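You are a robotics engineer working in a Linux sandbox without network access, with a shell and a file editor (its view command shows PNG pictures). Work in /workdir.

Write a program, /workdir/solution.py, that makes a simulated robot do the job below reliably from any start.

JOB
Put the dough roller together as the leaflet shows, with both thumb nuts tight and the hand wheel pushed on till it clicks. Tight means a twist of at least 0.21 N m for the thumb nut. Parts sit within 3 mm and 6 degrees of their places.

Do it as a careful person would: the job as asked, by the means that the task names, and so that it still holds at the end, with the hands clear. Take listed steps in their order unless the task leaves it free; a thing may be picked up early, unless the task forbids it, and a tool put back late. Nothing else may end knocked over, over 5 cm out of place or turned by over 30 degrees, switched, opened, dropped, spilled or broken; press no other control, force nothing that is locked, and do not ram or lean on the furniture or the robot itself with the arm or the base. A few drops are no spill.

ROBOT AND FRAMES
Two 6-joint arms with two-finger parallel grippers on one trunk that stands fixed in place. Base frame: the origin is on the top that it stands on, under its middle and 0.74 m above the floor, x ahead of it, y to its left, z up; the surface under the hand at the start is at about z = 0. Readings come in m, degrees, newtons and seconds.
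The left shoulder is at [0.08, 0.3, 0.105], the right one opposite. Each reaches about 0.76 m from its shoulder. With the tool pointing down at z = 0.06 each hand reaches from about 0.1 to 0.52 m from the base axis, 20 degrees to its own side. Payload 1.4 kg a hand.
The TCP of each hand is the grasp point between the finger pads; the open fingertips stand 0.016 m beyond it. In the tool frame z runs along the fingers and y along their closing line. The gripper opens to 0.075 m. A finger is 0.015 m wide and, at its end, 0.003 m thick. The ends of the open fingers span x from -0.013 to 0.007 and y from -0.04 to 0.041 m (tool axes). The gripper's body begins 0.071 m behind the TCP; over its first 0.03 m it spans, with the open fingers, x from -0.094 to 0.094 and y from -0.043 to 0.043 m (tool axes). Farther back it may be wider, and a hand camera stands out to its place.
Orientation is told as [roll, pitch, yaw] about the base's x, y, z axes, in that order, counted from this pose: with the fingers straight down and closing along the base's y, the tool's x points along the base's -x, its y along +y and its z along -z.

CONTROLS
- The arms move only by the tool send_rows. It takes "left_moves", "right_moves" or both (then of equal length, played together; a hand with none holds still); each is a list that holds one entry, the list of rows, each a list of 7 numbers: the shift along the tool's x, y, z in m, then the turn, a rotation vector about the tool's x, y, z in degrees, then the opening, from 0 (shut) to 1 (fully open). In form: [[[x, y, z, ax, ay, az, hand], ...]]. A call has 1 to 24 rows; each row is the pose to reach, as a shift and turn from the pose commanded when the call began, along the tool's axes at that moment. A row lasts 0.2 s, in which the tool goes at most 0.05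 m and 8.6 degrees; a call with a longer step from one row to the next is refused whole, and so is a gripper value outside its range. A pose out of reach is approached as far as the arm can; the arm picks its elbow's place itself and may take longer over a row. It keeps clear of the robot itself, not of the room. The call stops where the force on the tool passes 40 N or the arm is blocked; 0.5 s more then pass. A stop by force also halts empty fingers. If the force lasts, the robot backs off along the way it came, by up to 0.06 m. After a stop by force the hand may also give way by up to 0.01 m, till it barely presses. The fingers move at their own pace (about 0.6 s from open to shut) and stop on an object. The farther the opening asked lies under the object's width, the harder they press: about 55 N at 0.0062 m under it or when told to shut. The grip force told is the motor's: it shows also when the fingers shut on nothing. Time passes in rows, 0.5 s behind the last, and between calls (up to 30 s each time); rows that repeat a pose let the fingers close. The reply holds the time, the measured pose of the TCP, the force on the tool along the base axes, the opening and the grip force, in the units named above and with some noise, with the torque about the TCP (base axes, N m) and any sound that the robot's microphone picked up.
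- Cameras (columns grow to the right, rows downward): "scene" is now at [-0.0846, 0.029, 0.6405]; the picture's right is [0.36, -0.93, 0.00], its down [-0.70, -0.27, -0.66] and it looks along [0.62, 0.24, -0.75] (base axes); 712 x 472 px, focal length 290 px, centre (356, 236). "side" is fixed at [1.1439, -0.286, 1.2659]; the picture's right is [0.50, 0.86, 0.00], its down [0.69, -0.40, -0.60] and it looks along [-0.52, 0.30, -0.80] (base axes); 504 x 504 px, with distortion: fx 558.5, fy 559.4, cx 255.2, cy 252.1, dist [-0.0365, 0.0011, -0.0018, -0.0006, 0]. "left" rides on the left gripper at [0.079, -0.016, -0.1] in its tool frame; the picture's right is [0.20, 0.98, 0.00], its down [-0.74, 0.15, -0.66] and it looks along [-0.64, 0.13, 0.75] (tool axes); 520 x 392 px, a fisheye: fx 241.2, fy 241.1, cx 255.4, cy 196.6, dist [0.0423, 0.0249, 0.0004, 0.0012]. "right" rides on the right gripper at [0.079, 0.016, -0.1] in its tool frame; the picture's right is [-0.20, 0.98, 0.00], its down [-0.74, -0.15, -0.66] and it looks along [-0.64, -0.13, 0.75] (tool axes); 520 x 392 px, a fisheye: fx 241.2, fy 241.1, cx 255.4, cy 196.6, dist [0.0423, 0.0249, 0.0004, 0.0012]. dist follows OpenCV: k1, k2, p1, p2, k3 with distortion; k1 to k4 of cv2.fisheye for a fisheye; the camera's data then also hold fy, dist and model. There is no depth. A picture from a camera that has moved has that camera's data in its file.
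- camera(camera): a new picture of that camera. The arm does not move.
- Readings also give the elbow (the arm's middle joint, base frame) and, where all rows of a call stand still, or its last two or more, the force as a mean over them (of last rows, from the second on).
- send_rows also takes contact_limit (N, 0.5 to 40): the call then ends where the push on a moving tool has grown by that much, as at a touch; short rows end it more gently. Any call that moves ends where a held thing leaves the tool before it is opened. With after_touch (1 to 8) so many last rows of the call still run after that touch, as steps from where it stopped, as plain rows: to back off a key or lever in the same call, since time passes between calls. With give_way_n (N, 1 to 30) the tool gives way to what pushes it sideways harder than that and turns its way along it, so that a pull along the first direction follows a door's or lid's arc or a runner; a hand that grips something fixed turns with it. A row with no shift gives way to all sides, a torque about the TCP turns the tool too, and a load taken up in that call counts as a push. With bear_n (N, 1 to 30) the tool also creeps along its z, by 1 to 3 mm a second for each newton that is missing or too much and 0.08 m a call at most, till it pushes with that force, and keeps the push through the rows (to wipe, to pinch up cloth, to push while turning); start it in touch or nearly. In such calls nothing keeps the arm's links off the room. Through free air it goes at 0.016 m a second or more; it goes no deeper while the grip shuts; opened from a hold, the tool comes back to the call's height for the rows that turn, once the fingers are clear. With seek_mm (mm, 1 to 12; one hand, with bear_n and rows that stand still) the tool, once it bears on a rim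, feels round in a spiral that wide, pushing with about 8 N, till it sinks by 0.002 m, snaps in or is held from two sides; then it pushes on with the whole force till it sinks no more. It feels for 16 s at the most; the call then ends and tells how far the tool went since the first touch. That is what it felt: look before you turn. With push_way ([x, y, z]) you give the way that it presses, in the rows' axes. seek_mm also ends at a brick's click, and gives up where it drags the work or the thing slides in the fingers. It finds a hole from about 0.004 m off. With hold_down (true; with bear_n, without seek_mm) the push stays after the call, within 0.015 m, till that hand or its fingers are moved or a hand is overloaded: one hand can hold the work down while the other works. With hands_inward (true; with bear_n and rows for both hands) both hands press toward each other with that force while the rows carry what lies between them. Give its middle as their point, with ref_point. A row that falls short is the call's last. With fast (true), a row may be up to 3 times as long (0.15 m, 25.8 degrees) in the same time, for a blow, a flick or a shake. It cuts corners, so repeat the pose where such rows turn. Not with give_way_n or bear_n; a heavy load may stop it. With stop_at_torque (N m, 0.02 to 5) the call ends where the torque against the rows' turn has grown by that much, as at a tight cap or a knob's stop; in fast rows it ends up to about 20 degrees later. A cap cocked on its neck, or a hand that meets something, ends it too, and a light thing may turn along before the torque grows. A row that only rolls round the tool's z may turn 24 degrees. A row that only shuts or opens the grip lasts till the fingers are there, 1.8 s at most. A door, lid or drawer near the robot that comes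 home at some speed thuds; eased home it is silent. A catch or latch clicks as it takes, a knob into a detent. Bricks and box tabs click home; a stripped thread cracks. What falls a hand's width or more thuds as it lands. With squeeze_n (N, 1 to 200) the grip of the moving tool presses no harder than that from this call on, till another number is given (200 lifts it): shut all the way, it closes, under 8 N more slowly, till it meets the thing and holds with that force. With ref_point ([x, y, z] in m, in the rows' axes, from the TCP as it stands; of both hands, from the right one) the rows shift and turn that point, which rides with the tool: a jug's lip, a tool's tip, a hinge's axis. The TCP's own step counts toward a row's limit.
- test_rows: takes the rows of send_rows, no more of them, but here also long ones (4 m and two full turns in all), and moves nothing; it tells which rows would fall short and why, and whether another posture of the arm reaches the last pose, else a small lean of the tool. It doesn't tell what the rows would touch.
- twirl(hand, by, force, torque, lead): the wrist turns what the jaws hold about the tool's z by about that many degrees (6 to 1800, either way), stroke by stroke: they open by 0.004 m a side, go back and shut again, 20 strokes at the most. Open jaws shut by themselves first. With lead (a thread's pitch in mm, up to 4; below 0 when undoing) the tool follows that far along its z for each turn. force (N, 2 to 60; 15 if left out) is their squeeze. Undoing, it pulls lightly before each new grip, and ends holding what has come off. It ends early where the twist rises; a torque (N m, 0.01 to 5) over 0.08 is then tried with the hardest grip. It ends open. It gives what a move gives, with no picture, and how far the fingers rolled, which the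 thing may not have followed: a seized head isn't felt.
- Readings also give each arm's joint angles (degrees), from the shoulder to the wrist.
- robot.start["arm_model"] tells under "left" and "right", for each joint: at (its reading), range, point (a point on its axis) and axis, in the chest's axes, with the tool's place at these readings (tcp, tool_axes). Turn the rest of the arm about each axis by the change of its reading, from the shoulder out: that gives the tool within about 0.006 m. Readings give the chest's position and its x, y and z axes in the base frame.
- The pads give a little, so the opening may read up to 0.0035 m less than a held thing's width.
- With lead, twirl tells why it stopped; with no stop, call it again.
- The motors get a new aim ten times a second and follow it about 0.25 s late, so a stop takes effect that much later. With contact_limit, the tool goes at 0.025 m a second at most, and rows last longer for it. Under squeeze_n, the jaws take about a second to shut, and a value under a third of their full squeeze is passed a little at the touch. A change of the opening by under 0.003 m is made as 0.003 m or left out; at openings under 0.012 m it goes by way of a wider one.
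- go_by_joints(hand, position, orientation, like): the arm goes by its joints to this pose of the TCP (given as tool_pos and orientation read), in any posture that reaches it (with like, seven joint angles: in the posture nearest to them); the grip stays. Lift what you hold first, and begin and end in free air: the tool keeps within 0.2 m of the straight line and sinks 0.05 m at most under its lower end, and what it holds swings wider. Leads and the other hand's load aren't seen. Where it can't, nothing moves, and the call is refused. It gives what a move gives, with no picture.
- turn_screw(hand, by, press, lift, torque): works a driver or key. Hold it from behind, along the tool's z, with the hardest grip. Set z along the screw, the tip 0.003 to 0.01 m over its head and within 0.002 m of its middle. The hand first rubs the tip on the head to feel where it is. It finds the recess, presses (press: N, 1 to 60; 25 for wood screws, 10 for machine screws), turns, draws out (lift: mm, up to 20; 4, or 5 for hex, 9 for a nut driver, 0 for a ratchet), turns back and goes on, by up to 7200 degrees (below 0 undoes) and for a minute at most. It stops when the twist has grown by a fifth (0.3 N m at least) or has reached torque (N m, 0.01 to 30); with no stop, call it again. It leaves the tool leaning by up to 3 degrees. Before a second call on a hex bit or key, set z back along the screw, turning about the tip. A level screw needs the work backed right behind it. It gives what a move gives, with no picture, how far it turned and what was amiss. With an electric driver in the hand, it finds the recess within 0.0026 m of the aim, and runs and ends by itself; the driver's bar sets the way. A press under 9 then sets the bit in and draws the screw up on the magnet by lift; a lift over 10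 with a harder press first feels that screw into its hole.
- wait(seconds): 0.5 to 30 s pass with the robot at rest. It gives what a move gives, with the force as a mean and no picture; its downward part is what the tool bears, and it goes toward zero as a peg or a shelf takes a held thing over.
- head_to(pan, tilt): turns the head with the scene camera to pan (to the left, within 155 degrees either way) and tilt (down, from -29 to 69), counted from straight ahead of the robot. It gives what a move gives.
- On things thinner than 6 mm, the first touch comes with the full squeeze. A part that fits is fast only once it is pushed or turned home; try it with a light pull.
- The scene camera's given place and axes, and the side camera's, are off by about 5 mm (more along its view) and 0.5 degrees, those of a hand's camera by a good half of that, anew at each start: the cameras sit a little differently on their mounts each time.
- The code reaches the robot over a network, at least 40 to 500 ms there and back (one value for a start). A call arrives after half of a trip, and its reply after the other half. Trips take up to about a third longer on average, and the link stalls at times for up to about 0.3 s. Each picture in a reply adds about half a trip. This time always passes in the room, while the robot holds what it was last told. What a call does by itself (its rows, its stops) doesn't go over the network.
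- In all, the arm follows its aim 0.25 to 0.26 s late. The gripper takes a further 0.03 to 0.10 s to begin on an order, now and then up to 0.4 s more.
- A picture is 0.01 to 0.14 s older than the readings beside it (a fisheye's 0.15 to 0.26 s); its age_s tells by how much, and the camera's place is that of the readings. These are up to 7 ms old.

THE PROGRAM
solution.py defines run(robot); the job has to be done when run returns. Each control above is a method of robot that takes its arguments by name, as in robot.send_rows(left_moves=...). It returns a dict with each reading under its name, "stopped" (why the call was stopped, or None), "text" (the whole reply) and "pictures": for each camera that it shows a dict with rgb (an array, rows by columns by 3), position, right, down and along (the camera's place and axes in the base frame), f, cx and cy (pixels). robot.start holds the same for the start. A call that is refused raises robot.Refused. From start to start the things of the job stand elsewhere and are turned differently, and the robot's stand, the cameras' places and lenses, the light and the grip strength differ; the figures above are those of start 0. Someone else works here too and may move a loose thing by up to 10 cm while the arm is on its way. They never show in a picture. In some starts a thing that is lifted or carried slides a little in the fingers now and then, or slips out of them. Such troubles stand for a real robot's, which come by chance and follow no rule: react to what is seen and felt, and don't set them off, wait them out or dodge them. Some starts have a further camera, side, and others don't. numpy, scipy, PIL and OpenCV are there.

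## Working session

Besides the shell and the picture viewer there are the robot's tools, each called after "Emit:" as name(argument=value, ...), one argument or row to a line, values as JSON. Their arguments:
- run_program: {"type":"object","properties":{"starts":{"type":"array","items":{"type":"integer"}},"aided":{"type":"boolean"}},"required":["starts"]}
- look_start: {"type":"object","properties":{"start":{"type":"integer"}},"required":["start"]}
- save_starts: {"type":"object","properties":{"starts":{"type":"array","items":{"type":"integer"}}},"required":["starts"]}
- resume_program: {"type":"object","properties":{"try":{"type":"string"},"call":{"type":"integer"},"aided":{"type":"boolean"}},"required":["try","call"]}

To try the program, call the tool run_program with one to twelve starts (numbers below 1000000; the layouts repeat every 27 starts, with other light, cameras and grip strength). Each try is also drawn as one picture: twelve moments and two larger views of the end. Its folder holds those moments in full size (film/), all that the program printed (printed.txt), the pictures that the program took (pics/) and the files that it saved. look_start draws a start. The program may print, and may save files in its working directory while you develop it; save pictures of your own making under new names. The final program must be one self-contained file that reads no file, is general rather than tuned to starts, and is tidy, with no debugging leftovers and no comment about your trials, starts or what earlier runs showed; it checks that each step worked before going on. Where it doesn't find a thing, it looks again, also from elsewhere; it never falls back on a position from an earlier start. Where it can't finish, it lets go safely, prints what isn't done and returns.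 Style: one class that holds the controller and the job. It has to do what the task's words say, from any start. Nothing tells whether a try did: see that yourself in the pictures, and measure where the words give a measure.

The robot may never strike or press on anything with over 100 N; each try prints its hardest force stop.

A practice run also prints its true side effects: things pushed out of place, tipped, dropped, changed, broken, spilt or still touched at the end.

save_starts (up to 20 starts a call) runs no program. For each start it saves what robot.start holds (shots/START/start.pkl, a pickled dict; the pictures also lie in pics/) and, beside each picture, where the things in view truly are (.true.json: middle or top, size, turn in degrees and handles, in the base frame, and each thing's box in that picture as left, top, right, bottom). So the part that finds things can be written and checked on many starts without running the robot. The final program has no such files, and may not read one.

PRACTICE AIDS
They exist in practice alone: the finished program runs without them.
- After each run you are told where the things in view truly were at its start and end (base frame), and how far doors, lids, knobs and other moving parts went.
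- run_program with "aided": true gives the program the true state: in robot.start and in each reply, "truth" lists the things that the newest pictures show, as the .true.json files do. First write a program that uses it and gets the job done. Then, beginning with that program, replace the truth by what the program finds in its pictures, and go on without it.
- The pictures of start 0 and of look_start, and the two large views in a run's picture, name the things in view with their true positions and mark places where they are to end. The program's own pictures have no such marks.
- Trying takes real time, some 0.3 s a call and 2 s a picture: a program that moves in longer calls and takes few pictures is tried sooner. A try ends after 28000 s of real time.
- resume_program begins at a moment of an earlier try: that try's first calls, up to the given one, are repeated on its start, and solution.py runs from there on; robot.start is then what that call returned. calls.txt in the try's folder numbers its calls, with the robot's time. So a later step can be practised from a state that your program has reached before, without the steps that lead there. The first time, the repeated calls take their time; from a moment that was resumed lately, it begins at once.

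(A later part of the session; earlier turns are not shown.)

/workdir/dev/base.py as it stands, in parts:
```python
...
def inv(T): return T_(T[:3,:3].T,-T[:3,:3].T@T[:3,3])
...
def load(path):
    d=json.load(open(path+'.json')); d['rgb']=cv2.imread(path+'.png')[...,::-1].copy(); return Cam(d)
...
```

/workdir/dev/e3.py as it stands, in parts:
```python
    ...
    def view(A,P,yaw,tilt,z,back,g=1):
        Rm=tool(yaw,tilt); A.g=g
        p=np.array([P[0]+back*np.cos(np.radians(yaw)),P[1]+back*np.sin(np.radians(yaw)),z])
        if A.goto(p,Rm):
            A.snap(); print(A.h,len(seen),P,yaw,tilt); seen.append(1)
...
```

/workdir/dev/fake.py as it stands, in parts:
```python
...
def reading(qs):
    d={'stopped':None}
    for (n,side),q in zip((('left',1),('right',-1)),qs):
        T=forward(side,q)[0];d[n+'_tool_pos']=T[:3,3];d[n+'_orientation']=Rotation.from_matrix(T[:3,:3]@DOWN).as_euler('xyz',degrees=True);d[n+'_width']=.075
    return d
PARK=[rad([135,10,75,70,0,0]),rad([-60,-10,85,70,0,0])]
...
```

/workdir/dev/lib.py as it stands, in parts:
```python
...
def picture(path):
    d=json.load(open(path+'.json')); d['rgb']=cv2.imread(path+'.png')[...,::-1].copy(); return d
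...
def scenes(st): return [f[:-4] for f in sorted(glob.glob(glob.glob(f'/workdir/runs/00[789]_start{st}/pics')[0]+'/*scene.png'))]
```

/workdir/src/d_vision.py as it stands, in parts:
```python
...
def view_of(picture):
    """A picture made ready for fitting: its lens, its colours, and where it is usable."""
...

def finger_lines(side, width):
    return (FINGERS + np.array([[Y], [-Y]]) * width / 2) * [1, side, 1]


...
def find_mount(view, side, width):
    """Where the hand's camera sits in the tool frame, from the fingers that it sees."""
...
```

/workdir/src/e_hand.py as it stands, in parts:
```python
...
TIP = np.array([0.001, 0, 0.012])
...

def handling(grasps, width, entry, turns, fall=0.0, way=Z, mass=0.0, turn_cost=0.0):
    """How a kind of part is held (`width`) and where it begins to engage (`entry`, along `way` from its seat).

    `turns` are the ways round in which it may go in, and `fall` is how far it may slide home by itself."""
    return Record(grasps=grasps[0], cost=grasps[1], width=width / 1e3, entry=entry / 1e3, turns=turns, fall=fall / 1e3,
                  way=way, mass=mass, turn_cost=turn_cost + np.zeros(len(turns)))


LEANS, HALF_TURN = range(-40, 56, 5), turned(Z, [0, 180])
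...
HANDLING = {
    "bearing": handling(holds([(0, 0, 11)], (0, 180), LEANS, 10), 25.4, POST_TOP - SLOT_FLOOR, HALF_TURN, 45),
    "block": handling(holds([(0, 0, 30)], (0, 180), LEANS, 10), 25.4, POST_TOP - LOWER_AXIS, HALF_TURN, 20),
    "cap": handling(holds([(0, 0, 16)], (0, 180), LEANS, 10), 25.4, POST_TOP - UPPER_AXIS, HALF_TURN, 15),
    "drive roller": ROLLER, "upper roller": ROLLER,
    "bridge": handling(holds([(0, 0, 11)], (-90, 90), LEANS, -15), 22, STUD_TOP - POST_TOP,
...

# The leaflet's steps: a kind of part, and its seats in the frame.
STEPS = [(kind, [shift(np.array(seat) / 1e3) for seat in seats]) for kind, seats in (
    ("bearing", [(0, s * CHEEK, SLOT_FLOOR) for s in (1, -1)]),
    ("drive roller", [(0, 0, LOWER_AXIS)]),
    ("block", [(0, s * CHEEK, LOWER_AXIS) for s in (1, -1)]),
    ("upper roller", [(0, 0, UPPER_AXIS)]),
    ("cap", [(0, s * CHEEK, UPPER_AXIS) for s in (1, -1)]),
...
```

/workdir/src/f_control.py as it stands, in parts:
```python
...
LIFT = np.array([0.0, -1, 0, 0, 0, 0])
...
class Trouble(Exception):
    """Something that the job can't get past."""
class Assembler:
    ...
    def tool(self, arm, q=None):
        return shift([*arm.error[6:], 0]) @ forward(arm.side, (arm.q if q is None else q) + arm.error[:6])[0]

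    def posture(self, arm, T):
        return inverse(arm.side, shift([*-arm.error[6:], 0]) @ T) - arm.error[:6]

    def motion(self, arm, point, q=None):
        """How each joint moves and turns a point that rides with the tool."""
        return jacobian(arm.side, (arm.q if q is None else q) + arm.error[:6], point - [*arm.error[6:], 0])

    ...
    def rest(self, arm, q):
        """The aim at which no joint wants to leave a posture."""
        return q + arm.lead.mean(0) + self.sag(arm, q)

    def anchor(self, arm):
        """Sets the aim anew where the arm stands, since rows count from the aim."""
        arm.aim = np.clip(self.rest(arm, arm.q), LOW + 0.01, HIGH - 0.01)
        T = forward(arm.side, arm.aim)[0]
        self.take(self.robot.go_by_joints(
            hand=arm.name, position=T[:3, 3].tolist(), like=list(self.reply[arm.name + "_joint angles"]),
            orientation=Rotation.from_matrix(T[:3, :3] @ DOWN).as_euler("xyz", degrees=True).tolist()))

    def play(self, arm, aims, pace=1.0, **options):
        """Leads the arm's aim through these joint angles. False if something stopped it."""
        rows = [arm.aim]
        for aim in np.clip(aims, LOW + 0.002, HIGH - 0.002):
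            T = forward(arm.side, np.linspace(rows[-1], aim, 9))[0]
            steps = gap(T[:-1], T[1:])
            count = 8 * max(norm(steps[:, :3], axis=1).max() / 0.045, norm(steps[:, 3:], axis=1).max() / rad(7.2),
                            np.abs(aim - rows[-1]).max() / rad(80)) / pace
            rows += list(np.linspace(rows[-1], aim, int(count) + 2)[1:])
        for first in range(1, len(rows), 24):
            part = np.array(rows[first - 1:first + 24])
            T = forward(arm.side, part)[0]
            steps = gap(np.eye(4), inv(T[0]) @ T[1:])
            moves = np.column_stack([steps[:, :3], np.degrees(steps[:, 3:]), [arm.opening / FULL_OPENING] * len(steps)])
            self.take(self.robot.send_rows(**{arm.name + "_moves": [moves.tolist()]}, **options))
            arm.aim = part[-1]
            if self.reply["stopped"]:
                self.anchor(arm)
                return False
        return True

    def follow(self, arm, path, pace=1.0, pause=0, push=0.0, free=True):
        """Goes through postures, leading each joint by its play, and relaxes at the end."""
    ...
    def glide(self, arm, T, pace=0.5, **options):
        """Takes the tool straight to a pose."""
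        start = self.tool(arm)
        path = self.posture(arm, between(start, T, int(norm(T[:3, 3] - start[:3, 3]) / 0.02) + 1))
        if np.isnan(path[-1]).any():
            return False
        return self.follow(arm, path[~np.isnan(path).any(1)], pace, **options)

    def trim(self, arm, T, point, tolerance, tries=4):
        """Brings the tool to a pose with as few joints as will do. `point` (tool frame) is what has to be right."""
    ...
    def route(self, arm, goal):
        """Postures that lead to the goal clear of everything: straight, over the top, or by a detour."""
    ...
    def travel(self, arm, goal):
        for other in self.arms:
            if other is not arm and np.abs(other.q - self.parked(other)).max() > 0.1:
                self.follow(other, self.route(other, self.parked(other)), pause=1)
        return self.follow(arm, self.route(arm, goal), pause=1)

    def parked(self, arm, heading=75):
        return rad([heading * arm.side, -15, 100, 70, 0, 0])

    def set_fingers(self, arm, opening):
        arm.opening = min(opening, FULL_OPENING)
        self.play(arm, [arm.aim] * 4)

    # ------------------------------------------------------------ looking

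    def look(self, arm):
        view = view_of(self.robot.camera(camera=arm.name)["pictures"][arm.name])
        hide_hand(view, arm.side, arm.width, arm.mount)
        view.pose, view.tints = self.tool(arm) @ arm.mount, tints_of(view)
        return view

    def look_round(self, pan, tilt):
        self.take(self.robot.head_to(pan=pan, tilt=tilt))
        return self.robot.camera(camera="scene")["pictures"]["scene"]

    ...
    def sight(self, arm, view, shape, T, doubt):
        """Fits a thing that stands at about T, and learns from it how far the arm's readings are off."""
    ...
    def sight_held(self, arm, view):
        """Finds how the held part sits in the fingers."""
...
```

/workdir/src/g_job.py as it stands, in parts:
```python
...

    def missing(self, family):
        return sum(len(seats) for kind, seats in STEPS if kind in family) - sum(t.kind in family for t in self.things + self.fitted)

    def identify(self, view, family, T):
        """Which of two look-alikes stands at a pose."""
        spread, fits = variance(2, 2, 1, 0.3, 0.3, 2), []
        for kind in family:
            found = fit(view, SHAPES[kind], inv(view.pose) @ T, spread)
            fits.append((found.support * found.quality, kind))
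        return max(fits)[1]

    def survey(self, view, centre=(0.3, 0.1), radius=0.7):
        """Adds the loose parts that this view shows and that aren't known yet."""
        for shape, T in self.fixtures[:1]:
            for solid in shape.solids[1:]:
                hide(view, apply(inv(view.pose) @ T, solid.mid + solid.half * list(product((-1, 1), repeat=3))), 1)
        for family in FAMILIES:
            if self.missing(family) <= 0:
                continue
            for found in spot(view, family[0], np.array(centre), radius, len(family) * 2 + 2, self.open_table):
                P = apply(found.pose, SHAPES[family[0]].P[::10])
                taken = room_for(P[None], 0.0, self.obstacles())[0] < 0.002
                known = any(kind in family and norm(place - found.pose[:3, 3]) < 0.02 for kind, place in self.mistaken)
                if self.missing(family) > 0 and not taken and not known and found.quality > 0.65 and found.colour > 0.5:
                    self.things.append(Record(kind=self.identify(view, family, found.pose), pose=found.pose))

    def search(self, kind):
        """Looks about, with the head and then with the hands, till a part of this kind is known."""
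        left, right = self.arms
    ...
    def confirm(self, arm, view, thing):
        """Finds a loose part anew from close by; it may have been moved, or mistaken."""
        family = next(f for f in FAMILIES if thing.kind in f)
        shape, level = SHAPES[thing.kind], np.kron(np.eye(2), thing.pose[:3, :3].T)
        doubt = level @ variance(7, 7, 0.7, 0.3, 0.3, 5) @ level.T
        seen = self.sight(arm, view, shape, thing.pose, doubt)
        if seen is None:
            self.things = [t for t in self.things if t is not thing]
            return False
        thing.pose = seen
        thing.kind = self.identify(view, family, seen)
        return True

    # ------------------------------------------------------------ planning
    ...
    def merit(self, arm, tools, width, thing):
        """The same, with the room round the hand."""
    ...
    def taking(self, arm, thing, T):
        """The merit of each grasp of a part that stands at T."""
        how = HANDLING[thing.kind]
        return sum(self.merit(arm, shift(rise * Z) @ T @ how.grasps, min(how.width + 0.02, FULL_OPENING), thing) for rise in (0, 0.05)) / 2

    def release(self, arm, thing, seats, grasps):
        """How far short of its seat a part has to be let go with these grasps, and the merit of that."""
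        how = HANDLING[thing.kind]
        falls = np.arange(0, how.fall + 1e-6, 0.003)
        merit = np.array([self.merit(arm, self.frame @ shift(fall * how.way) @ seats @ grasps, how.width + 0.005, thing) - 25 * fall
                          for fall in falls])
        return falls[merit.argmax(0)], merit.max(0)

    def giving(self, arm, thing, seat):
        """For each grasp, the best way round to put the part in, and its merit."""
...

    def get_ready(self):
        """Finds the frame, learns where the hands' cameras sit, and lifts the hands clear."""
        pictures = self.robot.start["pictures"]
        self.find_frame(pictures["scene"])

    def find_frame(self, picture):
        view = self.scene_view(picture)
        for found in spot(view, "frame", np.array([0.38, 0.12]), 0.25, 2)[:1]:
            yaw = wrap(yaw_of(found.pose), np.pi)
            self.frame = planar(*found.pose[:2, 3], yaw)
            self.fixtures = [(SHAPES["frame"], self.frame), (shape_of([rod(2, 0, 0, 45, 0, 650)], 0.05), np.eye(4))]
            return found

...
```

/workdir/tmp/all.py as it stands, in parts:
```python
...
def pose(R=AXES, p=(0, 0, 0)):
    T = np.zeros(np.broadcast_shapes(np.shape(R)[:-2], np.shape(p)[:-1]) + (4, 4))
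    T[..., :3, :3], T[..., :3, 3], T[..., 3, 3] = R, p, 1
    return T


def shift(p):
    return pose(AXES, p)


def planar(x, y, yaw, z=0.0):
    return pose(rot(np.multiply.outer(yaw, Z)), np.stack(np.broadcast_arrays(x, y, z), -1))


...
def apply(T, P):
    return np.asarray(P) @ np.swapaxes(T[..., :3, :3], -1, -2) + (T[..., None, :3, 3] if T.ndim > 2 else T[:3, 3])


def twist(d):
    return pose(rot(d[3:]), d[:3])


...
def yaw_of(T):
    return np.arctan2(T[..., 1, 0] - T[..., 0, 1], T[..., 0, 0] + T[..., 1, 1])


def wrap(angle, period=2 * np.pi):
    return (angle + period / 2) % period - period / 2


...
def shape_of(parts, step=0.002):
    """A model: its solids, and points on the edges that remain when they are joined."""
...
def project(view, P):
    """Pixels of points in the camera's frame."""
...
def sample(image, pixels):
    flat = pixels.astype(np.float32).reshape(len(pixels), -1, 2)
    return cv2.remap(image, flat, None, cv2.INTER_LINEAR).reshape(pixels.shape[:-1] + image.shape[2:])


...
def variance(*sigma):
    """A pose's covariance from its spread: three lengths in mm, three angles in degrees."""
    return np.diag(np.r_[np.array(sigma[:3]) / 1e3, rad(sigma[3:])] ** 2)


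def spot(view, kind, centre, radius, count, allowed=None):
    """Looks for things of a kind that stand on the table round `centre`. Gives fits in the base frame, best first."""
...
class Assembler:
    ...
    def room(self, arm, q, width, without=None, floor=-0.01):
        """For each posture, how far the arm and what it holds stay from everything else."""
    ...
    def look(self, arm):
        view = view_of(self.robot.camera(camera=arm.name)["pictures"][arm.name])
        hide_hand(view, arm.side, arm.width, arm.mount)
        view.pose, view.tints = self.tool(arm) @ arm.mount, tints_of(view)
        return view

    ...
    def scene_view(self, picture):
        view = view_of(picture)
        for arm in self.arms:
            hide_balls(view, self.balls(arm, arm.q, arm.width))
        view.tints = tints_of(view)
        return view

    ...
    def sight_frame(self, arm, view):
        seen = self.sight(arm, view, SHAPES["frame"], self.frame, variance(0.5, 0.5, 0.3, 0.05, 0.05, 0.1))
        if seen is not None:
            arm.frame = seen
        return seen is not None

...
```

```bash
cd /workdir; cat tmp/u12.py; cat tmp/u7.py; cat dev/lib.py; cat dev/fake.py
```

```text
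exec(open('dev/fake.py').read())
for st in range(27):
    A=Assembler(Record(start=reading(PARK)));fr,fx,th=pickle.load(open(f'tmp/w{st}.pkl','rb'))
    v=A.scene_view(picture(scenes(st)[-2]));out=[[],[]]
    for t in th:
        s=np.linspace(-1,1,21)[:,None]
        if 'roller' in t.kind: P=np.stack([s*[.013,0,0]+[0,y,0] for y in(-.144,-.148,-.152)],1);k=0
        elif t.kind in('bearing','cap'): P=np.stack([s*[.0095,0,0]+[0,y,.02] for y in(-.004,0,.004)],1);k=1
        else: continue
        px=project(v,apply(inv(v.pose)@t.pose,P));c=sample(v.colour,px).mean(1)
        out[k].append('%.2f'%(norm(np.ptp(c,axis=0))/(c[:,0].mean()+25)) if sample(v.free,px).min()>0 else ' -- ')
    print(st,sorted(out[0]),sorted(out[1]))
exec(open('dev/fake.py').read())
ims=[];W={}
for st in map(int,sys.argv[1:]):
    t=time.time();A,vs,f,l=world(st)
    print(st,'%.1fs frame %.2f %.2f'%(time.time()-t,f.quality,f.colour),'leaf',l and (round(l.quality,2),round(l.colour,2),apply(inv(A.frame),l.pose[:3,3]).round(3)),'missing',{k:len(s)-sum(t.kind==k for t in A.things) for k,s in STEPS if len(s)!=sum(t.kind==k for t in A.things)},flush=True)
    v=vs[0];v.free=v.whole;ims.append(draw(v,[(s,inv(v.pose)@T) for s,T in A.obstacles()],1,occ=False)[40:440,40:680])
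    pickle.dump((A.frame,[T for s,T in A.fixtures],A.things),open(f'tmp/w{st}.pkl','wb'))
sheet(ims,3,f'tmp/a{sys.argv[1]}.png')
import glob,json,pickle,sys,time
import os
_s=''.join(open(_f).read() for _f in sorted(glob.glob('/workdir/src/*.py')));open('/workdir/tmp/all.py','w').write(_s);exec(compile(_s,'/workdir/tmp/all.py','exec'))
np.set_printoptions(suppress=True,linewidth=170,precision=4)
def picture(path):
    d=json.load(open(path+'.json')); d['rgb']=cv2.imread(path+'.png')[...,::-1].copy(); return d
def sheet(ims,cols,out,gamma=1):
    h=max(i.shape[0] for i in ims);w=max(i.shape[1] for i in ims);rows=-(-len(ims)//cols)
    W=np.zeros((rows*h,cols*w,3),np.uint8)
    for k,im in enumerate(ims): W[k//cols*h:k//cols*h+im.shape[0],k%cols*w:k%cols*w+im.shape[1]]=im
    cv2.imwrite(out,(255*(W[...,::-1]/255.)**gamma).astype(np.uint8))
COLS=[(0,255,0),(0,255,255),(255,0,255),(255,255,0)]
def draw(view,items,sc=2,crop=None,occ=True):
    "items: (shape, pose in camera frame)"
    im=cv2.resize(view.rgb,None,fx=sc,fy=sc,interpolation=cv2.INTER_CUBIC);im=(255*(im/255.)**.8).astype(np.uint8);us=[]
    for k,(sh,T) in enumerate(items):
        P=edges_in(view,sh,T,[it for j,it in enumerate(items) if j!=k] if occ else ())[0]
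        if not len(P): us.append(np.zeros((0,2)));continue
        uv=project(view,apply(T,P));us.append(uv)
        for u in (uv+.5)*sc-.5: cv2.circle(im,(int(round(u[0])),int(round(u[1]))),0 if sc<4 else 1,COLS[k%4],-1)
    if crop is not None and len(us[0]):
        lo=np.maximum((us[0].min(0)-crop)*sc,0).astype(int);hi=((us[0].max(0)+crop)*sc).astype(int);im=im[lo[1]:hi[1],lo[0]:hi[0]]
    return im[::-1,::-1].copy() if view.fisheye else im
def tintim(v):
    C=np.array([[0,0,0],[255,255,255],[255,0,0],[0,80,255],[0,200,0],[255,200,0]]);im=np.clip(np.tensordot(v.tints,C,(0,0)),0,255).astype(np.uint8);im[v.free==0]//=4;im[v.free==0]+=40
    return im[::-1,::-1].copy() if v.fisheye else im
def scenes(st): return [f[:-4] for f in sorted(glob.glob(glob.glob(f'/workdir/runs/00[789]_start{st}/pics')[0]+'/*scene.png'))]
exec(open('/workdir/dev/lib.py').read())
def reading(qs):
    d={'stopped':None}
    for (n,side),q in zip((('left',1),('right',-1)),qs):
        T=forward(side,q)[0];d[n+'_tool_pos']=T[:3,3];d[n+'_orientation']=Rotation.from_matrix(T[:3,:3]@DOWN).as_euler('xyz',degrees=True);d[n+'_width']=.075
    return d
PARK=[rad([135,10,75,70,0,0]),rad([-60,-10,85,70,0,0])]
def world(st):
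    A=Assembler(Record(start=reading(PARK)));ps=[picture(f) for f in scenes(st)[-3:]]
    f=A.find_frame(ps[0]);vs=[A.scene_view(p) for p in ps];l=A.find_leaflet(vs[0])
    for v in (vs[1],vs[0],vs[2]): A.survey(v)
    return A,vs,f,l
def campose(p): return pose(rot(rotvec(np.array([p['right'],p['down'],p['along']]).T)),p['position'])
def replay010():
    d=pickle.load(open('/workdir/shots/0/start.pkl','rb'));A=Assembler(Record(start=d));A.find_frame(d['pictures']['scene'])
    for arm in A.arms:
        arm.told=inv(forward(arm.side,arm.q)[0])@campose(d['pictures'][arm.name]);arm.mount=find_mount(view_of(d['pictures'][arm.name]),arm.side,.075)[0]
    return A
def shot(A,path,width):
    p=picture(path);arm=A.arms['right' in path];arm.q=inverse(arm.side,campose(p)@inv(arm.told));arm.width=width
    A.robot=Record(camera=lambda camera:{'pictures':{camera:p}});return arm,A.look(arm)
```

```bash
cd /workdir; cat > tmp/u13.py <<'E'
exec(open('dev/fake.py').read())
for st in range(27):
    A=Assembler(Record(start=reading(PARK)));fr,fx,th=pickle.load(open(f'tmp/w{st}.pkl','rb'))
    v=A.scene_view(picture(scenes(st)[-2]));out=[]
    for t in th:
        if 'roller' in t.kind:
            a=np.linspace(-1,1,21)[:,None]
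            r=[]
            for s in(1,-1):
                P=.021*(np.sin(a)*X+np.cos(a)*Z)+s*.1385*Y
                px=project(v,apply(inv(v.pose)@t.pose,P));r.append((sample(v.colour,px)[:,0].mean(),sample(v.tints[BLACK],px).mean(),sample(v.free,px).mean()))
            out.append('%3d/%3d %.2f/%.2f f%.1f/%.1f'%(r[0][0],r[1][0],r[0][1],r[1][1],r[0][2],r[1][2]))
    print(st,out)
E
python3 tmp/u13.py
```

```text
0 ['151/ 53 0.00/0.90 f0.0/1.0', ' 58/114 0.94/0.22 f1.0/0.0']
1 [' 54/112 0.82/0.00 f1.0/1.0', ' 53/125 0.87/0.01 f1.0/1.0']
2 []
3 [' 44/ 98 0.95/0.00 f1.0/1.0', ' 44/119 1.00/0.01 f1.0/1.0']
4 [' 46/116 0.99/0.01 f1.0/1.0', ' 91/ 47 0.00/0.94 f1.0/1.0']
5 [' 69/116 0.65/0.08 f1.0/0.0']
6 [' 57/ 98 0.11/0.00 f1.0/1.0', '110/132 0.00/0.03 f1.0/1.0']
7 [' 47/122 0.88/0.02 f1.0/1.0', ' 47/101 0.88/0.00 f1.0/1.0']
8 [' 36/100 0.97/0.01 f1.0/1.0', ' 39/123 0.97/0.06 f1.0/1.0']
9 [' 99/ 49 0.01/0.89 f0.3/1.0', ' 96/ 62 0.00/0.30 f1.0/1.0']
10 [' 60/108 0.96/0.01 f1.0/1.0', ' 36/135 0.89/0.01 f1.0/1.0']
11 ['159/ 67 0.15/0.87 f0.0/1.0', '139/ 81 0.00/0.66 f0.0/1.0']
12 ['153/ 56 0.00/0.81 f0.0/1.0', '114/103 0.00/0.20 f0.7/1.0']
13 [' 50/100 0.97/0.00 f1.0/1.0', ' 44/127 0.96/0.03 f1.0/1.0']
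14 [' 60/104 0.81/0.70 f1.0/0.0', '122/ 58 0.01/0.83 f0.0/1.0']
15 [' 65/107 0.92/0.00 f1.0/1.0', ' 62/137 0.96/0.02 f1.0/1.0']
16 [' 51/142 0.59/0.01 f1.0/1.0', ' 13/ 38 0.17/0.00 f0.1/0.2']
17 [' 69/125 0.32/0.00 f1.0/1.0', ' 70/145 0.42/0.01 f1.0/1.0']
18 [' 40/ 91 0.97/0.00 f1.0/1.0', '109/ 39 0.03/0.87 f1.0/1.0']
19 [' 56/101 0.67/0.00 f1.0/1.0', ' 58/125 0.41/0.03 f1.0/1.0']
20 [' 54/104 0.70/0.00 f1.0/1.0', ' 49/130 0.77/0.01 f1.0/1.0']
21 [' 56/125 0.92/0.00 f1.0/1.0', ' 54/138 0.95/0.01 f1.0/1.0']
22 [' 50/133 0.98/0.00 f1.0/0.0', ' 52/112 0.97/0.00 f1.0/1.0']
23 [' 41/ 93 0.98/0.00 f1.0/1.0', ' 42/109 0.97/0.01 f1.0/1.0']
24 [' 51/ 96 0.93/0.00 f1.0/1.0', ' 51/150 0.94/0.00 f1.0/0.0']
25 ['119/ 72 0.00/0.73 f1.0/1.0', ' 59/130 0.97/0.00 f1.0/1.0']
26 [' 43/ 99 0.97/0.00 f1.0/1.0', ' 42/134 0.97/0.01 f1.0/1.0']
```

```bash
cd /workdir; python3 - <<'E'
import re
s=open('src/g_job.py').read()
a=s.index('    def identify(');b=s.index('    def survey(')
s=s[:a]+'''    def identify(self, view, family, T):
        """Which of two look-alikes stands at a pose, and which way round. The kind is None if the view doesn't tell."""
        if len(family) == 1:
            return family[0], T
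        across = np.linspace(-1, 1, 21)[:, None, None]
        if family == ROLLERS:
            gear = 0.021 * (np.sin(across) * X + np.cos(across) * Z) + 0.1385 * Y
            ends = [read(view, T @ turn, gear) for turn in HALF_TURN]
            dark = [end.tints[BLACK] - end.colour[:, 0].mean() / 200 if end.seen else -0.3 for end in ends]
            T = T @ HALF_TURN[np.argmax(dark)]
            line = read(view, T, 0.013 * across * X + np.outer([-0.144, -0.148, -0.152], Y))
            line.seen &= abs(dark[0] - dark[1]) > 0.15
        else:
            line = read(view, T, 0.0095 * across * X + np.outer([-0.004, 0, 0.004], Y) + 0.02 * Z)
        striped = norm(np.ptp(line.colour, axis=0)) > 0.25 * (line.colour[:, 0].mean() + 25)
        return family[1 - striped] if line.seen else None, T

'''+s[b:]
s=s.replace('''                if self.missing(family) > 0 and not taken and not known and found.quality > 0.65 and found.colour > 0.5:
                    self.things.append(Record(kind=self.identify(view, family, found.pose), pose=found.pose))
''','''                if self.missing(family) > 0 and not taken and not known and found.quality > 0.65 and found.colour > 0.5:
                    kind, T = self.identify(view, family, found.pose)
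                    if kind:
                        self.things.append(Record(kind=kind, pose=T))
''')
s=s.replace('''        thing.pose = seen
        thing.kind = self.identify(view, family, seen)
''','''        thing.pose = seen
        if family != ROLLERS:
            thing.kind = self.identify(view, family, seen)[0] or thing.kind
''')
s=s[:s.index('\n\nFAMILIES')]+'\n'
open('src/g_job.py','w').write(s)
s=open('src/e_hand.py').read()
s=s.replace('''# The leaflet's steps''','''# Look-alikes are sought together, and large things first.
ROLLERS = ("drive roller", "upper roller")
FAMILIES = [ROLLERS, ("wheel",), ("plate",), ("bridge",), ("block",), ("bearing", "cap"), ("nut",)]

# The leaflet's steps''')
open('src/e_hand.py','w').write(s)
s=open('src/d_vision.py').read()
s=s.replace('''def finger_lines(''','''def read(view, T, P):
    """The colours along a band of points on a thing at T (base frame), its mean tints, and whether all of it is seen."""
    pixels = project(view, apply(inv(view.pose) @ T, P))
    return Record(colour=sample(view.colour, pixels).mean(1), tints=[sample(t, pixels).mean() for t in view.tints],
                  seen=sample(view.free, pixels).min() > 0)


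def finger_lines(''')
open('src/d_vision.py','w').write(s)
E
cat > tmp/u14.py <<'E'
exec(open('dev/fake.py').read())
for st in range(40):
    d=pickle.load(open(f'shots/{st}/start.pkl','rb'));A=Assembler(Record(start=d));f=A.find_frame(d['pictures']['scene'])
    fr=pickle.load(open(f'tmp/w{st%27}.pkl','rb'))[0]
    print(st,'%.2f %.2f'%(f.quality,f.colour),(gap(fr,A.frame)*[1e3,1e3,1e3,57,57,57]).round(1),end=' ')
    arm=A.arms[0];v=view_of(d['pictures']['left']);arm.mount,q=find_mount(v,1,arm.width)
    A.robot=Record(camera=lambda camera:{'pictures':d['pictures']});v=A.look(arm)
    ok=A.sight_frame(arm,v);print(ok,np.degrees(arm.error[:6]).round(1),(arm.error[6:]*1e3).round(0),'room %.0f'%(1e3*A.room(arm,arm.q[None],.075)[0]),flush=True)
E
(python3 tmp/u7.py $(seq 0 26) > tmp/u7.out &) ; python3 tmp/u14.py; sleep 60; cat tmp/u7.out
```

```text
0 0.85 0.83 [-3.8 -1.9  0.   0.   0.  -0.1] True [ 0.8 -0.7  0.7 -4.6 -1.4  0.1] [-11.   2.] room 23
1 0.83 0.85 [-1.8 -2.1  0.   0.   0.  -0.1] True [-0.   0.3 -0.3 -1.4 -0.1  0.1] [4. 0.] room 24
2 0.85 0.77 [-1.  -0.6  0.   0.   0.   0. ] True [ 0.5 -0.2  0.2 -2.   1.  -1.9] [-4. -1.] room 16
3 0.86 0.83 [ 0.4 -0.5  0.   0.   0.   0. ] True [-0.2 -0.1 -0.2 -1.8 -0.6  1. ] [1. 1.] room 3
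4 0.85 0.81 [1.7 0.7 0.  0.  0.  0.1] True [ 0.6  0.9 -0.4  2.7 -1.2 -3. ] [10. -3.] room 14
5 0.85 0.81 [ 1.6  0.5  0.   0.   0.  -0. ] True [ 0.9 -0.5  0.1 -1.1  1.3 -3.8] [-4. -3.] room 30
6 0.81 0.72 [-2.5 -0.   0.   0.   0.   0. ] True [-0.8 -0.1  0.4  1.1  2.5 -2.1] [-4. -5.] room 0
7 0.83 0.85 [ 0.5 -0.1  0.   0.   0.  -0.1] True [-0.2  0.9 -0.5  1.8  0.   1.4] [10.  1.] room 18
8 0.84 0.75 [-0.5 -0.8  0.   0.   0.  -0. ] True [-0.2  0.4 -0.4 -0.6  1.9  1.8] [6. 2.] room 27
9 0.88 0.77 [-1.   0.1  0.   0.   0.  -0. ] True [-0.5 -0.7  1.  -1.5  0.2 -0.1] [-13.  -1.] room 27
10 0.84 0.82 [3.4 0.3 0.  0.  0.  0. ] True [ 1.9  1.1 -0.9  2.3 -3.2  0.7] [11.  7.] room 21
11 0.88 0.87 [-1.1 -1.1  0.   0.   0.  -0. ] True [-0.  -0.3  0.5 -0.9 -1.8  3.2] [-6.  4.] room 13
12 0.87 0.85 [-0.3  1.2  0.   0.   0.   0.1] True [-0.9 -0.6  0.5 -3.8  0.6 -1.5] [-11.  -2.] room 30
13 0.86 0.87 [ 1.4 -1.9  0.   0.   0.  -0. ] True [ 0.2  0.9 -0.8  0.9  1.4  0.3] [12.  1.] room 30
14 0.83 0.79 [-1.8 -0.7  0.   0.   0.  -0. ] True [-1.   0.6 -0.5  0.8  0.8  1.3] [ 8. -1.] room 27
15 0.84 0.81 [-4.2 -1.5  0.   0.   0.   0. ] True [ 0.8  0.8 -0.8  1.5 -3.1  0.9] [12.  4.] room 3
16 0.82 0.74 [ 2.9  1.   0.   0.   0.  -0. ] True [ 0.1  0.5 -0.4  0.3 -0.9  0.7] [7. 1.] room 8
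17 0.86 0.78 [2.  2.7 0.  0.  0.  0.1] True [ 0.2  0.1  0.3 -0.2 -0.4 -0.8] [-2. -1.] room 30
18 0.83 0.88 [-1.6  1.3  0.   0.   0.  -0. ] True [ 1.1 -1.1  0.8 -2.8 -2.  -0.6] [-11.   3.] room 30
19 0.88 0.67 [ 3.5  0.4  0.   0.   0.  -0. ] True [ 0.8 -0.2  0.4 -2.5 -1.6 -2.2] [-5. -1.] room 30
20 0.82 0.81 [3.2 0.4 0.  0.  0.  0. ] True [ 0.7  0.3 -0.1  0.1 -1.   1.9] [2. 4.] room 30
21 0.86 0.87 [1.5 0.6 0.  0.  0.  0. ] True [ 2.5 -0.7  0.4 -1.6 -3.1 -0.7] [-6.  7.] room 30
22 0.88 0.90 [1.5 1.4 0.  0.  0.  0.1] True [ 1.6  0.   0.2 -0.5 -0.2 -2.3] [-2.  1.] room 8
23 0.85 0.85 [ 0.2 -0.   0.   0.   0.   0. ] True [ 0.5 -0.4  0.3 -2.4  2.1 -1.3] [-6. -1.] room 1
24 0.86 0.90 [ 0.3 -0.1  0.   0.   0.  -0. ] False [0. 0. 0. 0. 0. 0.] [0. 0.] room 5
25 0.82 0.87 [ 2.4 -0.4  0.   0.   0.   0. ] True [ 0.1  0.3 -0.9  1.  -0.1 -1.2] [10. -1.] room 2
26 0.92 0.81 [ 2.5 -1.2  0.   0.   0.   0. ] True [-0.8  1.2 -0.6  1.1  0.8  4.5] [13.  4.] room 30
27 0.83 0.88 [-0.8 -1.5  0.   0.   0.  -0.1] True [ 0.9 -0.5  0.5 -4.5 -1.4  0.1] [-9.  2.] room 23
28 0.85 0.85 [0.6 4.7 0.  0.  0.  0. ] False [0. 0. 0. 0. 0. 0.] [0. 0.] room 17
29 0.85 0.82 [ 4.4 -1.5  0.   0.   0.   0.3] True [ 0.4 -0.  -0.  -2.1  1.  -1.9] [-1. -2.] room 16
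30 0.87 0.89 [-11.5  -9.3   0.    0.    0.    0.2] True [-1.  -0.3  0.5 -1.9 -0.6  0.4] [-6. -2.] room 2
31 0.89 0.82 [-1.2  7.2  0.   0.   0.   0.7] True [ 1.4  0.7 -0.2  2.8 -1.4 -2.6] [ 7. -0.] room 14
32 0.86 0.84 [ 4.5 -2.7  0.   0.   0.  -0.1] True [ 0.7 -0.2  0.3 -2.1  0.9 -4.2] [-5. -4.] room 30
33 0.83 0.78 [-0.3 16.6  0.   0.   0.  -0.7] True [ 0.8  0.1  0.3  0.8  1.9 -0.3] [-1.  1.] room 1
34 0.84 0.75 [-1.3 -5.6  0.   0.   0.   0. ] True [-0.7  0.7 -0.4  1.6 -0.2  1. ] [ 8. -0.] room 19
35 0.87 0.82 [0.9 1.2 0.  0.  0.  0.6] True [ 0.1  0.4 -0.4 -0.6  1.9  1.2] [6. 2.] room 26
36 0.83 0.83 [16.9  8.   0.   0.   0.   0.5] True [ 0.3  0.   0.  -1.4  0.5  0.1] [-0.  1.] room 26
37 0.89 0.87 [ 7.3 -3.2  0.   0.   0.  -0.1] True [ 1.5  1.3 -1.   1.9 -3.4  0.5] [13.  6.] room 21
38 0.88 0.88 [16.4  4.5  0.   0.   0.  -0.4] True [ 0.6  0.5 -0.6 -0.6 -1.7  4.1] [8. 7.] room 13
39 0.84 0.89 [ 3.2 23.6  0.   0.   0.   0.5] True [ 1.3 -0.6  0.6 -3.8  0.6  0.3] [-10.   6.] room 30
0 7.6s frame 0.83 0.83 leaf (np.float64(0.78), np.float64(0.5), array([0.135, 0.233, 0.001])) missing {'drive roller': 1, 'upper roller': 1}
1 4.0s frame 0.83 0.82 leaf (np.float64(0.81), np.float64(0.49), array([0.124, 0.234, 0.003])) missing {}
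2 7.5s frame 0.84 0.75 leaf (np.float64(0.84), np.float64(0.67), array([0.131, 0.137, 0.   ])) missing {'drive roller': 1, 'upper roller': 1, 'bridge': 1}
3 5.3s frame 0.85 0.81 leaf (np.float64(0.81), np.float64(0.53), array([0.142, 0.207, 0.002])) missing {}
4 4.4s frame 0.86 0.81 leaf (np.float64(0.79), np.float64(0.53), array([ 0.149,  0.216, -0.001])) missing {}
5 6.7s frame 0.85 0.74 leaf (np.float64(0.78), np.float64(0.48), array([0.124, 0.235, 0.002])) missing {'drive roller': 1, 'upper roller': 1, 'bridge': 1}
6 8.1s frame 0.82 0.73 leaf (np.float64(0.77), np.float64(0.66), array([ 0.136,  0.177, -0.004])) missing {'wheel': 1}
7 4.8s frame 0.83 0.84 leaf (np.float64(0.84), np.float64(0.58), array([0.146, 0.198, 0.003])) missing {}
8 4.3s frame 0.83 0.75 leaf (np.float64(0.91), np.float64(0.54), array([0.144, 0.176, 0.006])) missing {}
9 6.3s frame 0.86 0.80 leaf (np.float64(0.84), np.float64(0.61), array([ 0.139,  0.224, -0.006])) missing {'upper roller': 1}
10 4.9s frame 0.81 0.82 leaf (np.float64(0.74), np.float64(0.49), array([0.15 , 0.217, 0.005])) missing {'nut': 1}
11 7.4s frame 0.86 0.76 leaf (np.float64(0.79), np.float64(0.44), array([0.127, 0.204, 0.002])) missing {'drive roller': 1, 'upper roller': 1, 'bridge': 1}
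12 6.9s frame 0.85 0.81 leaf (np.float64(0.84), np.float64(0.54), array([ 0.119,  0.208, -0.003])) missing {'drive roller': 1, 'upper roller': 1, 'bridge': 1}
13 4.3s frame 0.85 0.86 leaf (np.float64(0.79), np.float64(0.46), array([0.127, 0.224, 0.004])) missing {}
14 6.1s frame 0.84 0.77 leaf (np.float64(0.78), np.float64(0.54), array([ 0.147,  0.215, -0.001])) missing {'drive roller': 1, 'upper roller': 1}
15 5.5s frame 0.83 0.75 leaf (np.float64(0.73), np.float64(0.42), array([0.124, 0.187, 0.006])) missing {}
```

```bash
cd /workdir; cat tmp/u7.out | tail -11; grep -h -i -m3 "reach\|short" runs/010_start0/printed.txt runs/011_start0/printed.txt runs/00[1-6]*/printed.txt | cut -c1-600 | head; head -20 runs/011_start0/calls.txt | cut -c1-200; ls runs
```

```text
12 6.9s frame 0.85 0.81 leaf (np.float64(0.84), np.float64(0.54), array([ 0.119,  0.208, -0.003])) missing {'drive roller': 1, 'upper roller': 1, 'bridge': 1}
13 4.3s frame 0.85 0.86 leaf (np.float64(0.79), np.float64(0.46), array([0.127, 0.224, 0.004])) missing {}
14 6.1s frame 0.84 0.77 leaf (np.float64(0.78), np.float64(0.54), array([ 0.147,  0.215, -0.001])) missing {'drive roller': 1, 'upper roller': 1}
15 5.5s frame 0.83 0.75 leaf (np.float64(0.73), np.float64(0.42), array([0.124, 0.187, 0.006])) missing {}
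16 7.2s frame 0.81 0.75 leaf (np.float64(0.83), np.float64(0.51), array([0.149, 0.216, 0.003])) missing {'bearing': 1}
17 9.4s frame 0.84 0.75 leaf (np.float64(0.8), np.float64(0.57), array([ 0.133,  0.219, -0.001])) missing {'bearing': 1}
18 4.8s frame 0.82 0.86 leaf (np.float64(0.86), np.float64(0.67), array([0.131, 0.141, 0.004])) missing {}
19 5.7s frame 0.84 0.70 leaf (np.float64(0.88), np.float64(0.39), array([0.148, 0.219, 0.002])) missing {'cap': 1}
20 5.0s frame 0.80 0.80 leaf (np.float64(0.82), np.float64(0.64), array([0.14 , 0.164, 0.002])) missing {}
21 3.7s frame 0.85 0.88 leaf (np.float64(0.82), np.float64(0.56), array([0.135, 0.193, 0.004])) missing {}
22 6.5s frame 0.84 0.90 leaf (np.float64(0.94), np.float64(0.69), array([0.13 , 0.143, 0.003])) missing {'drive roller': 1, 'upper roller': 1}
unreach [0.36 0.26 0.21] 0.027287510327615973
unreach [ 0.53598076 -0.025       0.14      ] 0.02462192211636908
left hand out of reach, approached as far as the arm can: row 1 (row 1: joint 4 at its end (1 is at the shoulder); short by 0.006 m and 0.0 degrees)
dict_keys(['stopped', 'text', 'clock', 'left_tool_pos', 'left_orientation', 'left_ft_force', 'left_torque', 'left_width', 'left_grip_force', 'left_joint angles', 'left_elbow', 'left hand out of reach, approached as far as the arm can', 'right_tool_pos', 'right_orientation', 'right_ft_force', 'right_torque', 'right_width', 'right_grip_force', 'right_joint angles', 'right_elbow', "left joints allow a turn about the tool's z of", 'chest position', 'chest axes', 'head pan, tilt', 'truth', 'pictures']) dict_keys([])
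1 1.7 s send_rows
2 2.6 s go_by_joints
3 4.3 s send_rows
4 5.2 s go_by_joints
5 9.5 s send_rows
6 12.7 s send_rows
7 13.6 s send_rows
8 14.8 s wait
9 15.0 s camera
10 16.3 s wait
11 16.6 s camera
12 20.2 s send_rows
13 21.4 s wait
14 21.6 s camera
15 23.0 s wait
16 23.2 s camera
17 26.6 s send_rows
18 27.8 s wait
19 28.1 s camera
20 29.4 s wait
001_start0
004_start0
005_start0
006_start0
006_start1
006_start2
007_start0
007_start1
007_start10
007_start11
007_start2
007_start3
007_start4
007_start5
007_start6
007_start7
007_start8
007_start9
008_start12
008_start13
008_start14
008_start15
008_start16
008_start17
008_start18
008_start19
008_start20
008_start21
008_start22
008_start23
009_start24
009_start25
009_start26
010_start0
011_start0
```

```bash
cd /workdir; python3 - <<'E'
s=open('src/g_job.py').read()
s=s[:s.index('    def get_ready(self):')]
s=s.replace('''            self.things = [t for t in self.things if t is not thing]
            return False''','''            self.forget(thing)
            return False''')
s=s.replace('''    def missing(self, family):''','''    def forget(self, thing):
        self.things = [t for t in self.things if t is not thing]

    def missing(self, family):''')
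open('src/g_job.py','w').write(s)
s=open('src/f_control.py').read()
s=s.replace('''            if self.reply["stopped"]:
                self.anchor(arm)''','''            if self.reply["stopped"] or "out of reach" in self.reply["text"]:
                self.anchor(arm)''')
s=s.replace('''        self.play(arm, [arm.aim] * 4)
''','''        self.play(arm, [arm.aim] * 2)

    def relax(self, arm):
        self.play(arm, [self.rest(arm, arm.q)])

    def rise(self, arm, height, way=Z):
        """Moves the tool straight up, or as nearly so as the joints allow."""
        if not self.glide(arm, shift(height * way) @ self.tool(arm)) or self.reply["stopped"]:
            self.follow(arm, [arm.q + LIFT * height / 0.4], 0.5)
''')
open('src/f_control.py','w').write(s)
E
cat > src/h_work.py <<'E'
    # ------------------------------------------------------------ taking a part and putting it down

    def holding(self, arm):
        """Whether the fingers still have their part. One that is lost will be sought anew."""
        if arm.held and abs(arm.width - HANDLING[arm.held.kind].width) > 0.006:
            self.forget(arm.held)
            arm.held = None
        return arm.held is not None

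    def pick(self, plan):
        arm, thing, kind, expected = plan.arm, plan.thing, plan.thing.kind, plan.thing.pose
        arm.opening = FULL_OPENING
        self.travel(arm, self.posture(arm, shift(0.05 * Z) @ expected @ plan.grasp))
        view = self.look(arm)
        if not self.confirm(arm, view, thing):
            self.survey(view, expected[:3, 3], 0.15)
            return False
        grasp = thing.pose @ plan.grasp
        width = min(HANDLING[kind].width + 0.02, FULL_OPENING)
        if thing.kind != kind or not np.isfinite(self.merit(arm, grasp[None], width, thing)[0]):
            return False
        arm.opening = width
        for height in (0.02, 0):
            self.glide(arm, shift(height * Z) @ grasp)
            self.trim(arm, shift(height * Z) @ grasp, TIP, variance(2, 2, 1.5, 1.5, 1.5, 1.5), 2)
        self.set_fingers(arm, 0)
        thing.grip = inv(plan.grasp @ twist(gap(np.eye(4), inv(grasp) @ self.tool(arm)) * [1, 0, 1, 0, 1, 0]))
        arm.held = thing
        self.holding(arm)
        self.rise(arm, 0.05)
        return self.holding(arm)

    def let_go(self, arm, way=Z):
        """Opens the fingers a little, and draws them off the part."""
        thing, arm.held = arm.held, None
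        thing.pose = self.tool(arm) @ thing.grip
        self.relax(arm)
        self.set_fingers(arm, HANDLING[thing.kind].width + 0.007)
        self.rise(arm, 0.05, way)

    def put_down(self, arm, stop):
        thing = arm.held
        self.travel(arm, self.posture(arm, shift(0.04 * Z) @ stop @ inv(thing.grip)))
        if self.holding(arm):
            self.sight_held(arm, self.look(arm))
            for height in (0.012, -0.012):
                self.glide(arm, shift(height * Z) @ stop @ inv(thing.grip), 0.2, free=False)
            self.let_go(arm)
            thing.pose = planar(*thing.pose[:2, 3], yaw_of(thing.pose))

    # ------------------------------------------------------------ putting a part in

    def tool_at(self, arm, seat, height):
        """Where the tool is when its part is that far from a seat."""
        return arm.frame @ shift(height * HANDLING[arm.held.kind].way) @ seat @ inv(arm.held.grip)

    def height(self, arm, seat):
        return (inv(arm.frame) @ self.tool(arm) @ arm.held.grip - seat)[:3, 3] @ HANDLING[arm.held.kind].way

    def swung(self, arm, q, height):
        """A posture raised by the shoulder alone, which leaves all other joints where friction holds them."""
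        return q + LIFT * height / (self.motion(arm, (self.tool(arm, q) @ arm.held.grip)[:3, 3], q)[2] @ LIFT)

    def line_up(self, arm, seat):
        """Brings the held part right above where it engages, by sight."""
        how = HANDLING[arm.held.kind]
        for _ in range(5):
            view = self.look(arm)
            if not self.holding(arm):
                return False
            self.sight_held(arm, view)
            self.sight_frame(arm, view)
            entry = self.posture(arm, self.tool_at(arm, seat, how.entry))
            if np.isnan(entry).any():
                return False
            before = arm.q
            point = apply(arm.held.grip, [0, 0, 0])
            self.trim(arm, self.tool(arm, self.swung(arm, entry, 0.006)), point, how.tolerance)
            if before is arm.q:
                break
        return True

    def let_down(self, arm, seat):
        """Lowers the part to where it may be let go. False if it doesn't go in."""
        how = HANDLING[arm.held.kind]
        self.follow(arm, [self.swung(arm, arm.q, how.entry - 0.008 - self.height(arm, seat))], 0.15, free=False)
        if self.height(arm, seat) > how.entry - 0.004:
            return False
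        fall = self.release(arm, arm.held, seat[None], inv(arm.held.grip)[None])[0][0]
        self.glide(arm, self.tool_at(arm, seat, fall if fall else -0.005), 0.2, free=False)
        return self.height(arm, seat) < fall + 0.003

    def put_in(self, arm, seat):
        thing = arm.held
        how = HANDLING[thing.kind]
        self.travel(arm, self.posture(arm, self.tool_at(arm, seat, how.entry + 0.02)))
        for nudge in (0, 0.0015, -0.0015, 0.003, -0.003):
            if not self.line_up(arm, shift(nudge * X) @ seat):
                return False
            if self.let_down(arm, seat):
                self.let_go(arm)
                self.forget(thing)
                thing.pose = self.frame @ seat
                self.fitted.append(thing)
                return True
            self.glide(arm, self.tool_at(arm, seat, how.entry + 0.008))
        raise Trouble(f"the {thing.kind} doesn't go in")

    # ------------------------------------------------------------ the job

    def find_frame(self, picture):
        view = self.scene_view(picture)
        for found in spot(view, "frame", np.array([0.38, 0.12]), 0.25, 2)[:1]:
            if found.quality > 0.65:
                self.frame = planar(*found.pose[:2, 3], wrap(yaw_of(found.pose), np.pi))
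                self.fixtures = [(SHAPES["frame"], self.frame), (shape_of([rod(2, 0, 0, 45, 0, 650)], 0.05), np.eye(4))]

    def find_leaflet(self, view):
        for found in spot(view, "leaflet", apply(self.frame, [0.15, 0.15, 0]), 0.15, 3):
            if abs(wrap(yaw_of(found.pose) - yaw_of(self.frame))) < 0.5:
                self.fixtures.append((SHAPES["leaflet"], found.pose))
                return

    def get_ready(self):
        """Finds the frame, learns where the hands' cameras sit, and lifts the hands clear."""
        pictures = self.robot.start["pictures"]
        self.find_frame(pictures["scene"])
        for pan in (0, 40, -30):
            if self.frame is None:
                self.find_frame(self.look_round(pan, 50))
        if self.frame is None:
            raise Trouble("the roller's frame wasn't found")
        self.find_leaflet(self.scene_view(pictures["scene"]))
        for arm in self.arms:
            arm.mount, arm.frame = find_mount(view_of(pictures[arm.name]), arm.side, arm.width)[0], self.frame
            self.sight_frame(arm, self.hand_view(arm, pictures[arm.name]))
            self.anchor(arm)
        for arm in self.arms:
            self.follow(arm, self.route(arm, self.parked(arm)), pause=1)

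    def fit_part(self, kind, seat):
        for _ in range(10):
            self.search(kind)
            things = [t for t in self.things if t.kind == kind]
            gives = [self.giving(arm, things[0], seat) for arm in self.arms]
            plan = max((self.plan(thing, gives) for thing in things), key=lambda plan: plan.merit)
            if not np.isfinite(plan.merit):
                raise Trouble(f"the {kind} can't be reached")
            if not self.pick(plan):
                continue
            if plan.stop is not None:
                self.put_down(plan.arm, plan.stop)
            elif self.put_in(plan.arm, plan.seat):
                return
        raise Trouble(f"the {kind} couldn't be put in")

    def work(self):
        self.get_ready()
        for kind, seats in STEPS:
            for seat in seats:
                self.fit_part(kind, seat)


def run(robot):
    Assembler(robot).work()
E
python3 - <<'E'
s=open('/workdir/src/f_control.py').read()
s=s.replace('''    def look(self, arm):
        view = view_of(self.robot.camera(camera=arm.name)["pictures"][arm.name])
''','''    def look(self, arm):
        return self.hand_view(arm, self.robot.camera(camera=arm.name)["pictures"][arm.name])

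    def hand_view(self, arm, picture):
        view = view_of(picture)
''')
open('/workdir/src/f_control.py','w').write(s)
s=open('/workdir/src/e_hand.py').read()
s=s.replace("mass=0.0, turn_cost=0.0):","mass=0.0, turn_cost=0.0, tolerance=(0.5, 0.5, 2, 1, 1, 1)):")
s=s.replace("way=way, mass=mass,","way=way, mass=mass, tolerance=variance(*tolerance),")
open('/workdir/src/e_hand.py','w').write(s)
E
cat > tmp/u15.py <<'E'
exec(open('dev/fake.py').read())
def load(st):
    A=Assembler(Record(start=reading(PARK)));fr,fx,th=pickle.load(open(f'tmp/w{st}.pkl','rb'))
    A.frame=fr;A.fixtures=list(zip([SHAPES['frame'],shape_of([rod(2,0,0,45,0,650)],.05),SHAPES['leaflet']],fx));A.things=th
    for a in A.arms:a.frame=fr
    return A
def desc(kind,g):
    z=g[:3,2];return 'lean %d'%np.degrees(np.arccos(-z[2]))
if __name__=='__main__':
  for st in map(int,sys.argv[1:]):
    A=load(st);t0=time.time();out=[]
    for kind,seats in STEPS:
        for seat in seats:
            txt=kind[:5]+':'
            for k in range(4):
                things=[t for t in A.things if t.kind==kind]
                gives=[A.giving(a,things[0] if things else Record(kind=kind),seat) for a in A.arms]
                if not things: txt+='?give%.1f'%max(g.max() for _,g in gives);A.fitted.append(Record(kind=kind,pose=A.frame@seat));break
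                p=max((A.plan(t,gives) for t in things),key=lambda p:p.merit)
                txt+=p.arm.name[0].upper()+'%.1f'%p.merit
                if not np.isfinite(p.merit): txt+='(give%.1f take%.1f)'%(max(g.max() for _,g in gives),max(A.taking(a,p.thing,p.thing.pose).max() for a in A.arms))
                if p.stop is not None: p.thing.pose=p.stop;txt+='>';continue
                if np.isfinite(p.merit) and HANDLING[kind].fall: txt+='f%d'%(1e3*A.release(p.arm,p.thing,p.seat[None],p.grasp[None])[0][0])
                A.forget(p.thing);p.thing.pose=A.frame@seat;A.fitted.append(p.thing);break
            out.append(txt)
    print(st,'%.0fs'%(time.time()-t0),' '.join(out),flush=True)
E
python3 tmp/u15.py 0 1 3
```

```text
Traceback (most recent call last):
  File "/workdir/tmp/u15.py", line 19, in <module>
    p=max((A.plan(t,gives) for t in things),key=lambda p:p.merit)
  File "/workdir/tmp/u15.py", line 19, in <genexpr>
    p=max((A.plan(t,gives) for t in things),key=lambda p:p.merit)
           ~~~~~~^^^^^^^^^
  File "/workdir/tmp/all.py", line 1119, in plan
    stops = planar(spots[:, None, 0], spots[:, None, 1], 0 * spots[:, :1] + np.arange(0, np.pi, np.pi / 8)).reshape(-1, 4, 4)
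            ~~~~~~^^^^^^^^^^^^^^^^^^^^^^^^^^^^^^^^^^^^^^^^^^^^^^^^^^^^^^^^^^^^^^^^^^^^^^^^^^^^^^^^^^^^^^^^^
  File "/workdir/tmp/all.py", line 44, in planar
    return pose(rot(np.multiply.outer(yaw, Z)), np.stack(np.broadcast_arrays(x, y, z), -1))
                ~~~^^^^^^^^^^^^^^^^^^^^^^^^^^^
  File "/workdir/tmp/all.py", line 26, in rot
    return Rotation.from_rotvec(np.array(vector, float)).as_matrix()
           ~~~~~~~~~~~~~~~~~~~~^^^^^^^^^^^^^^^^^^^^^^^^^
  File "scipy/spatial/transform/_rotation.pyx", line 1280, in scipy.spatial.transform._rotation.Rotation.from_rotvec
ValueError: Expected `rot_vec` to have shape (3,) or (N, 3), got (213, 8, 3)
```

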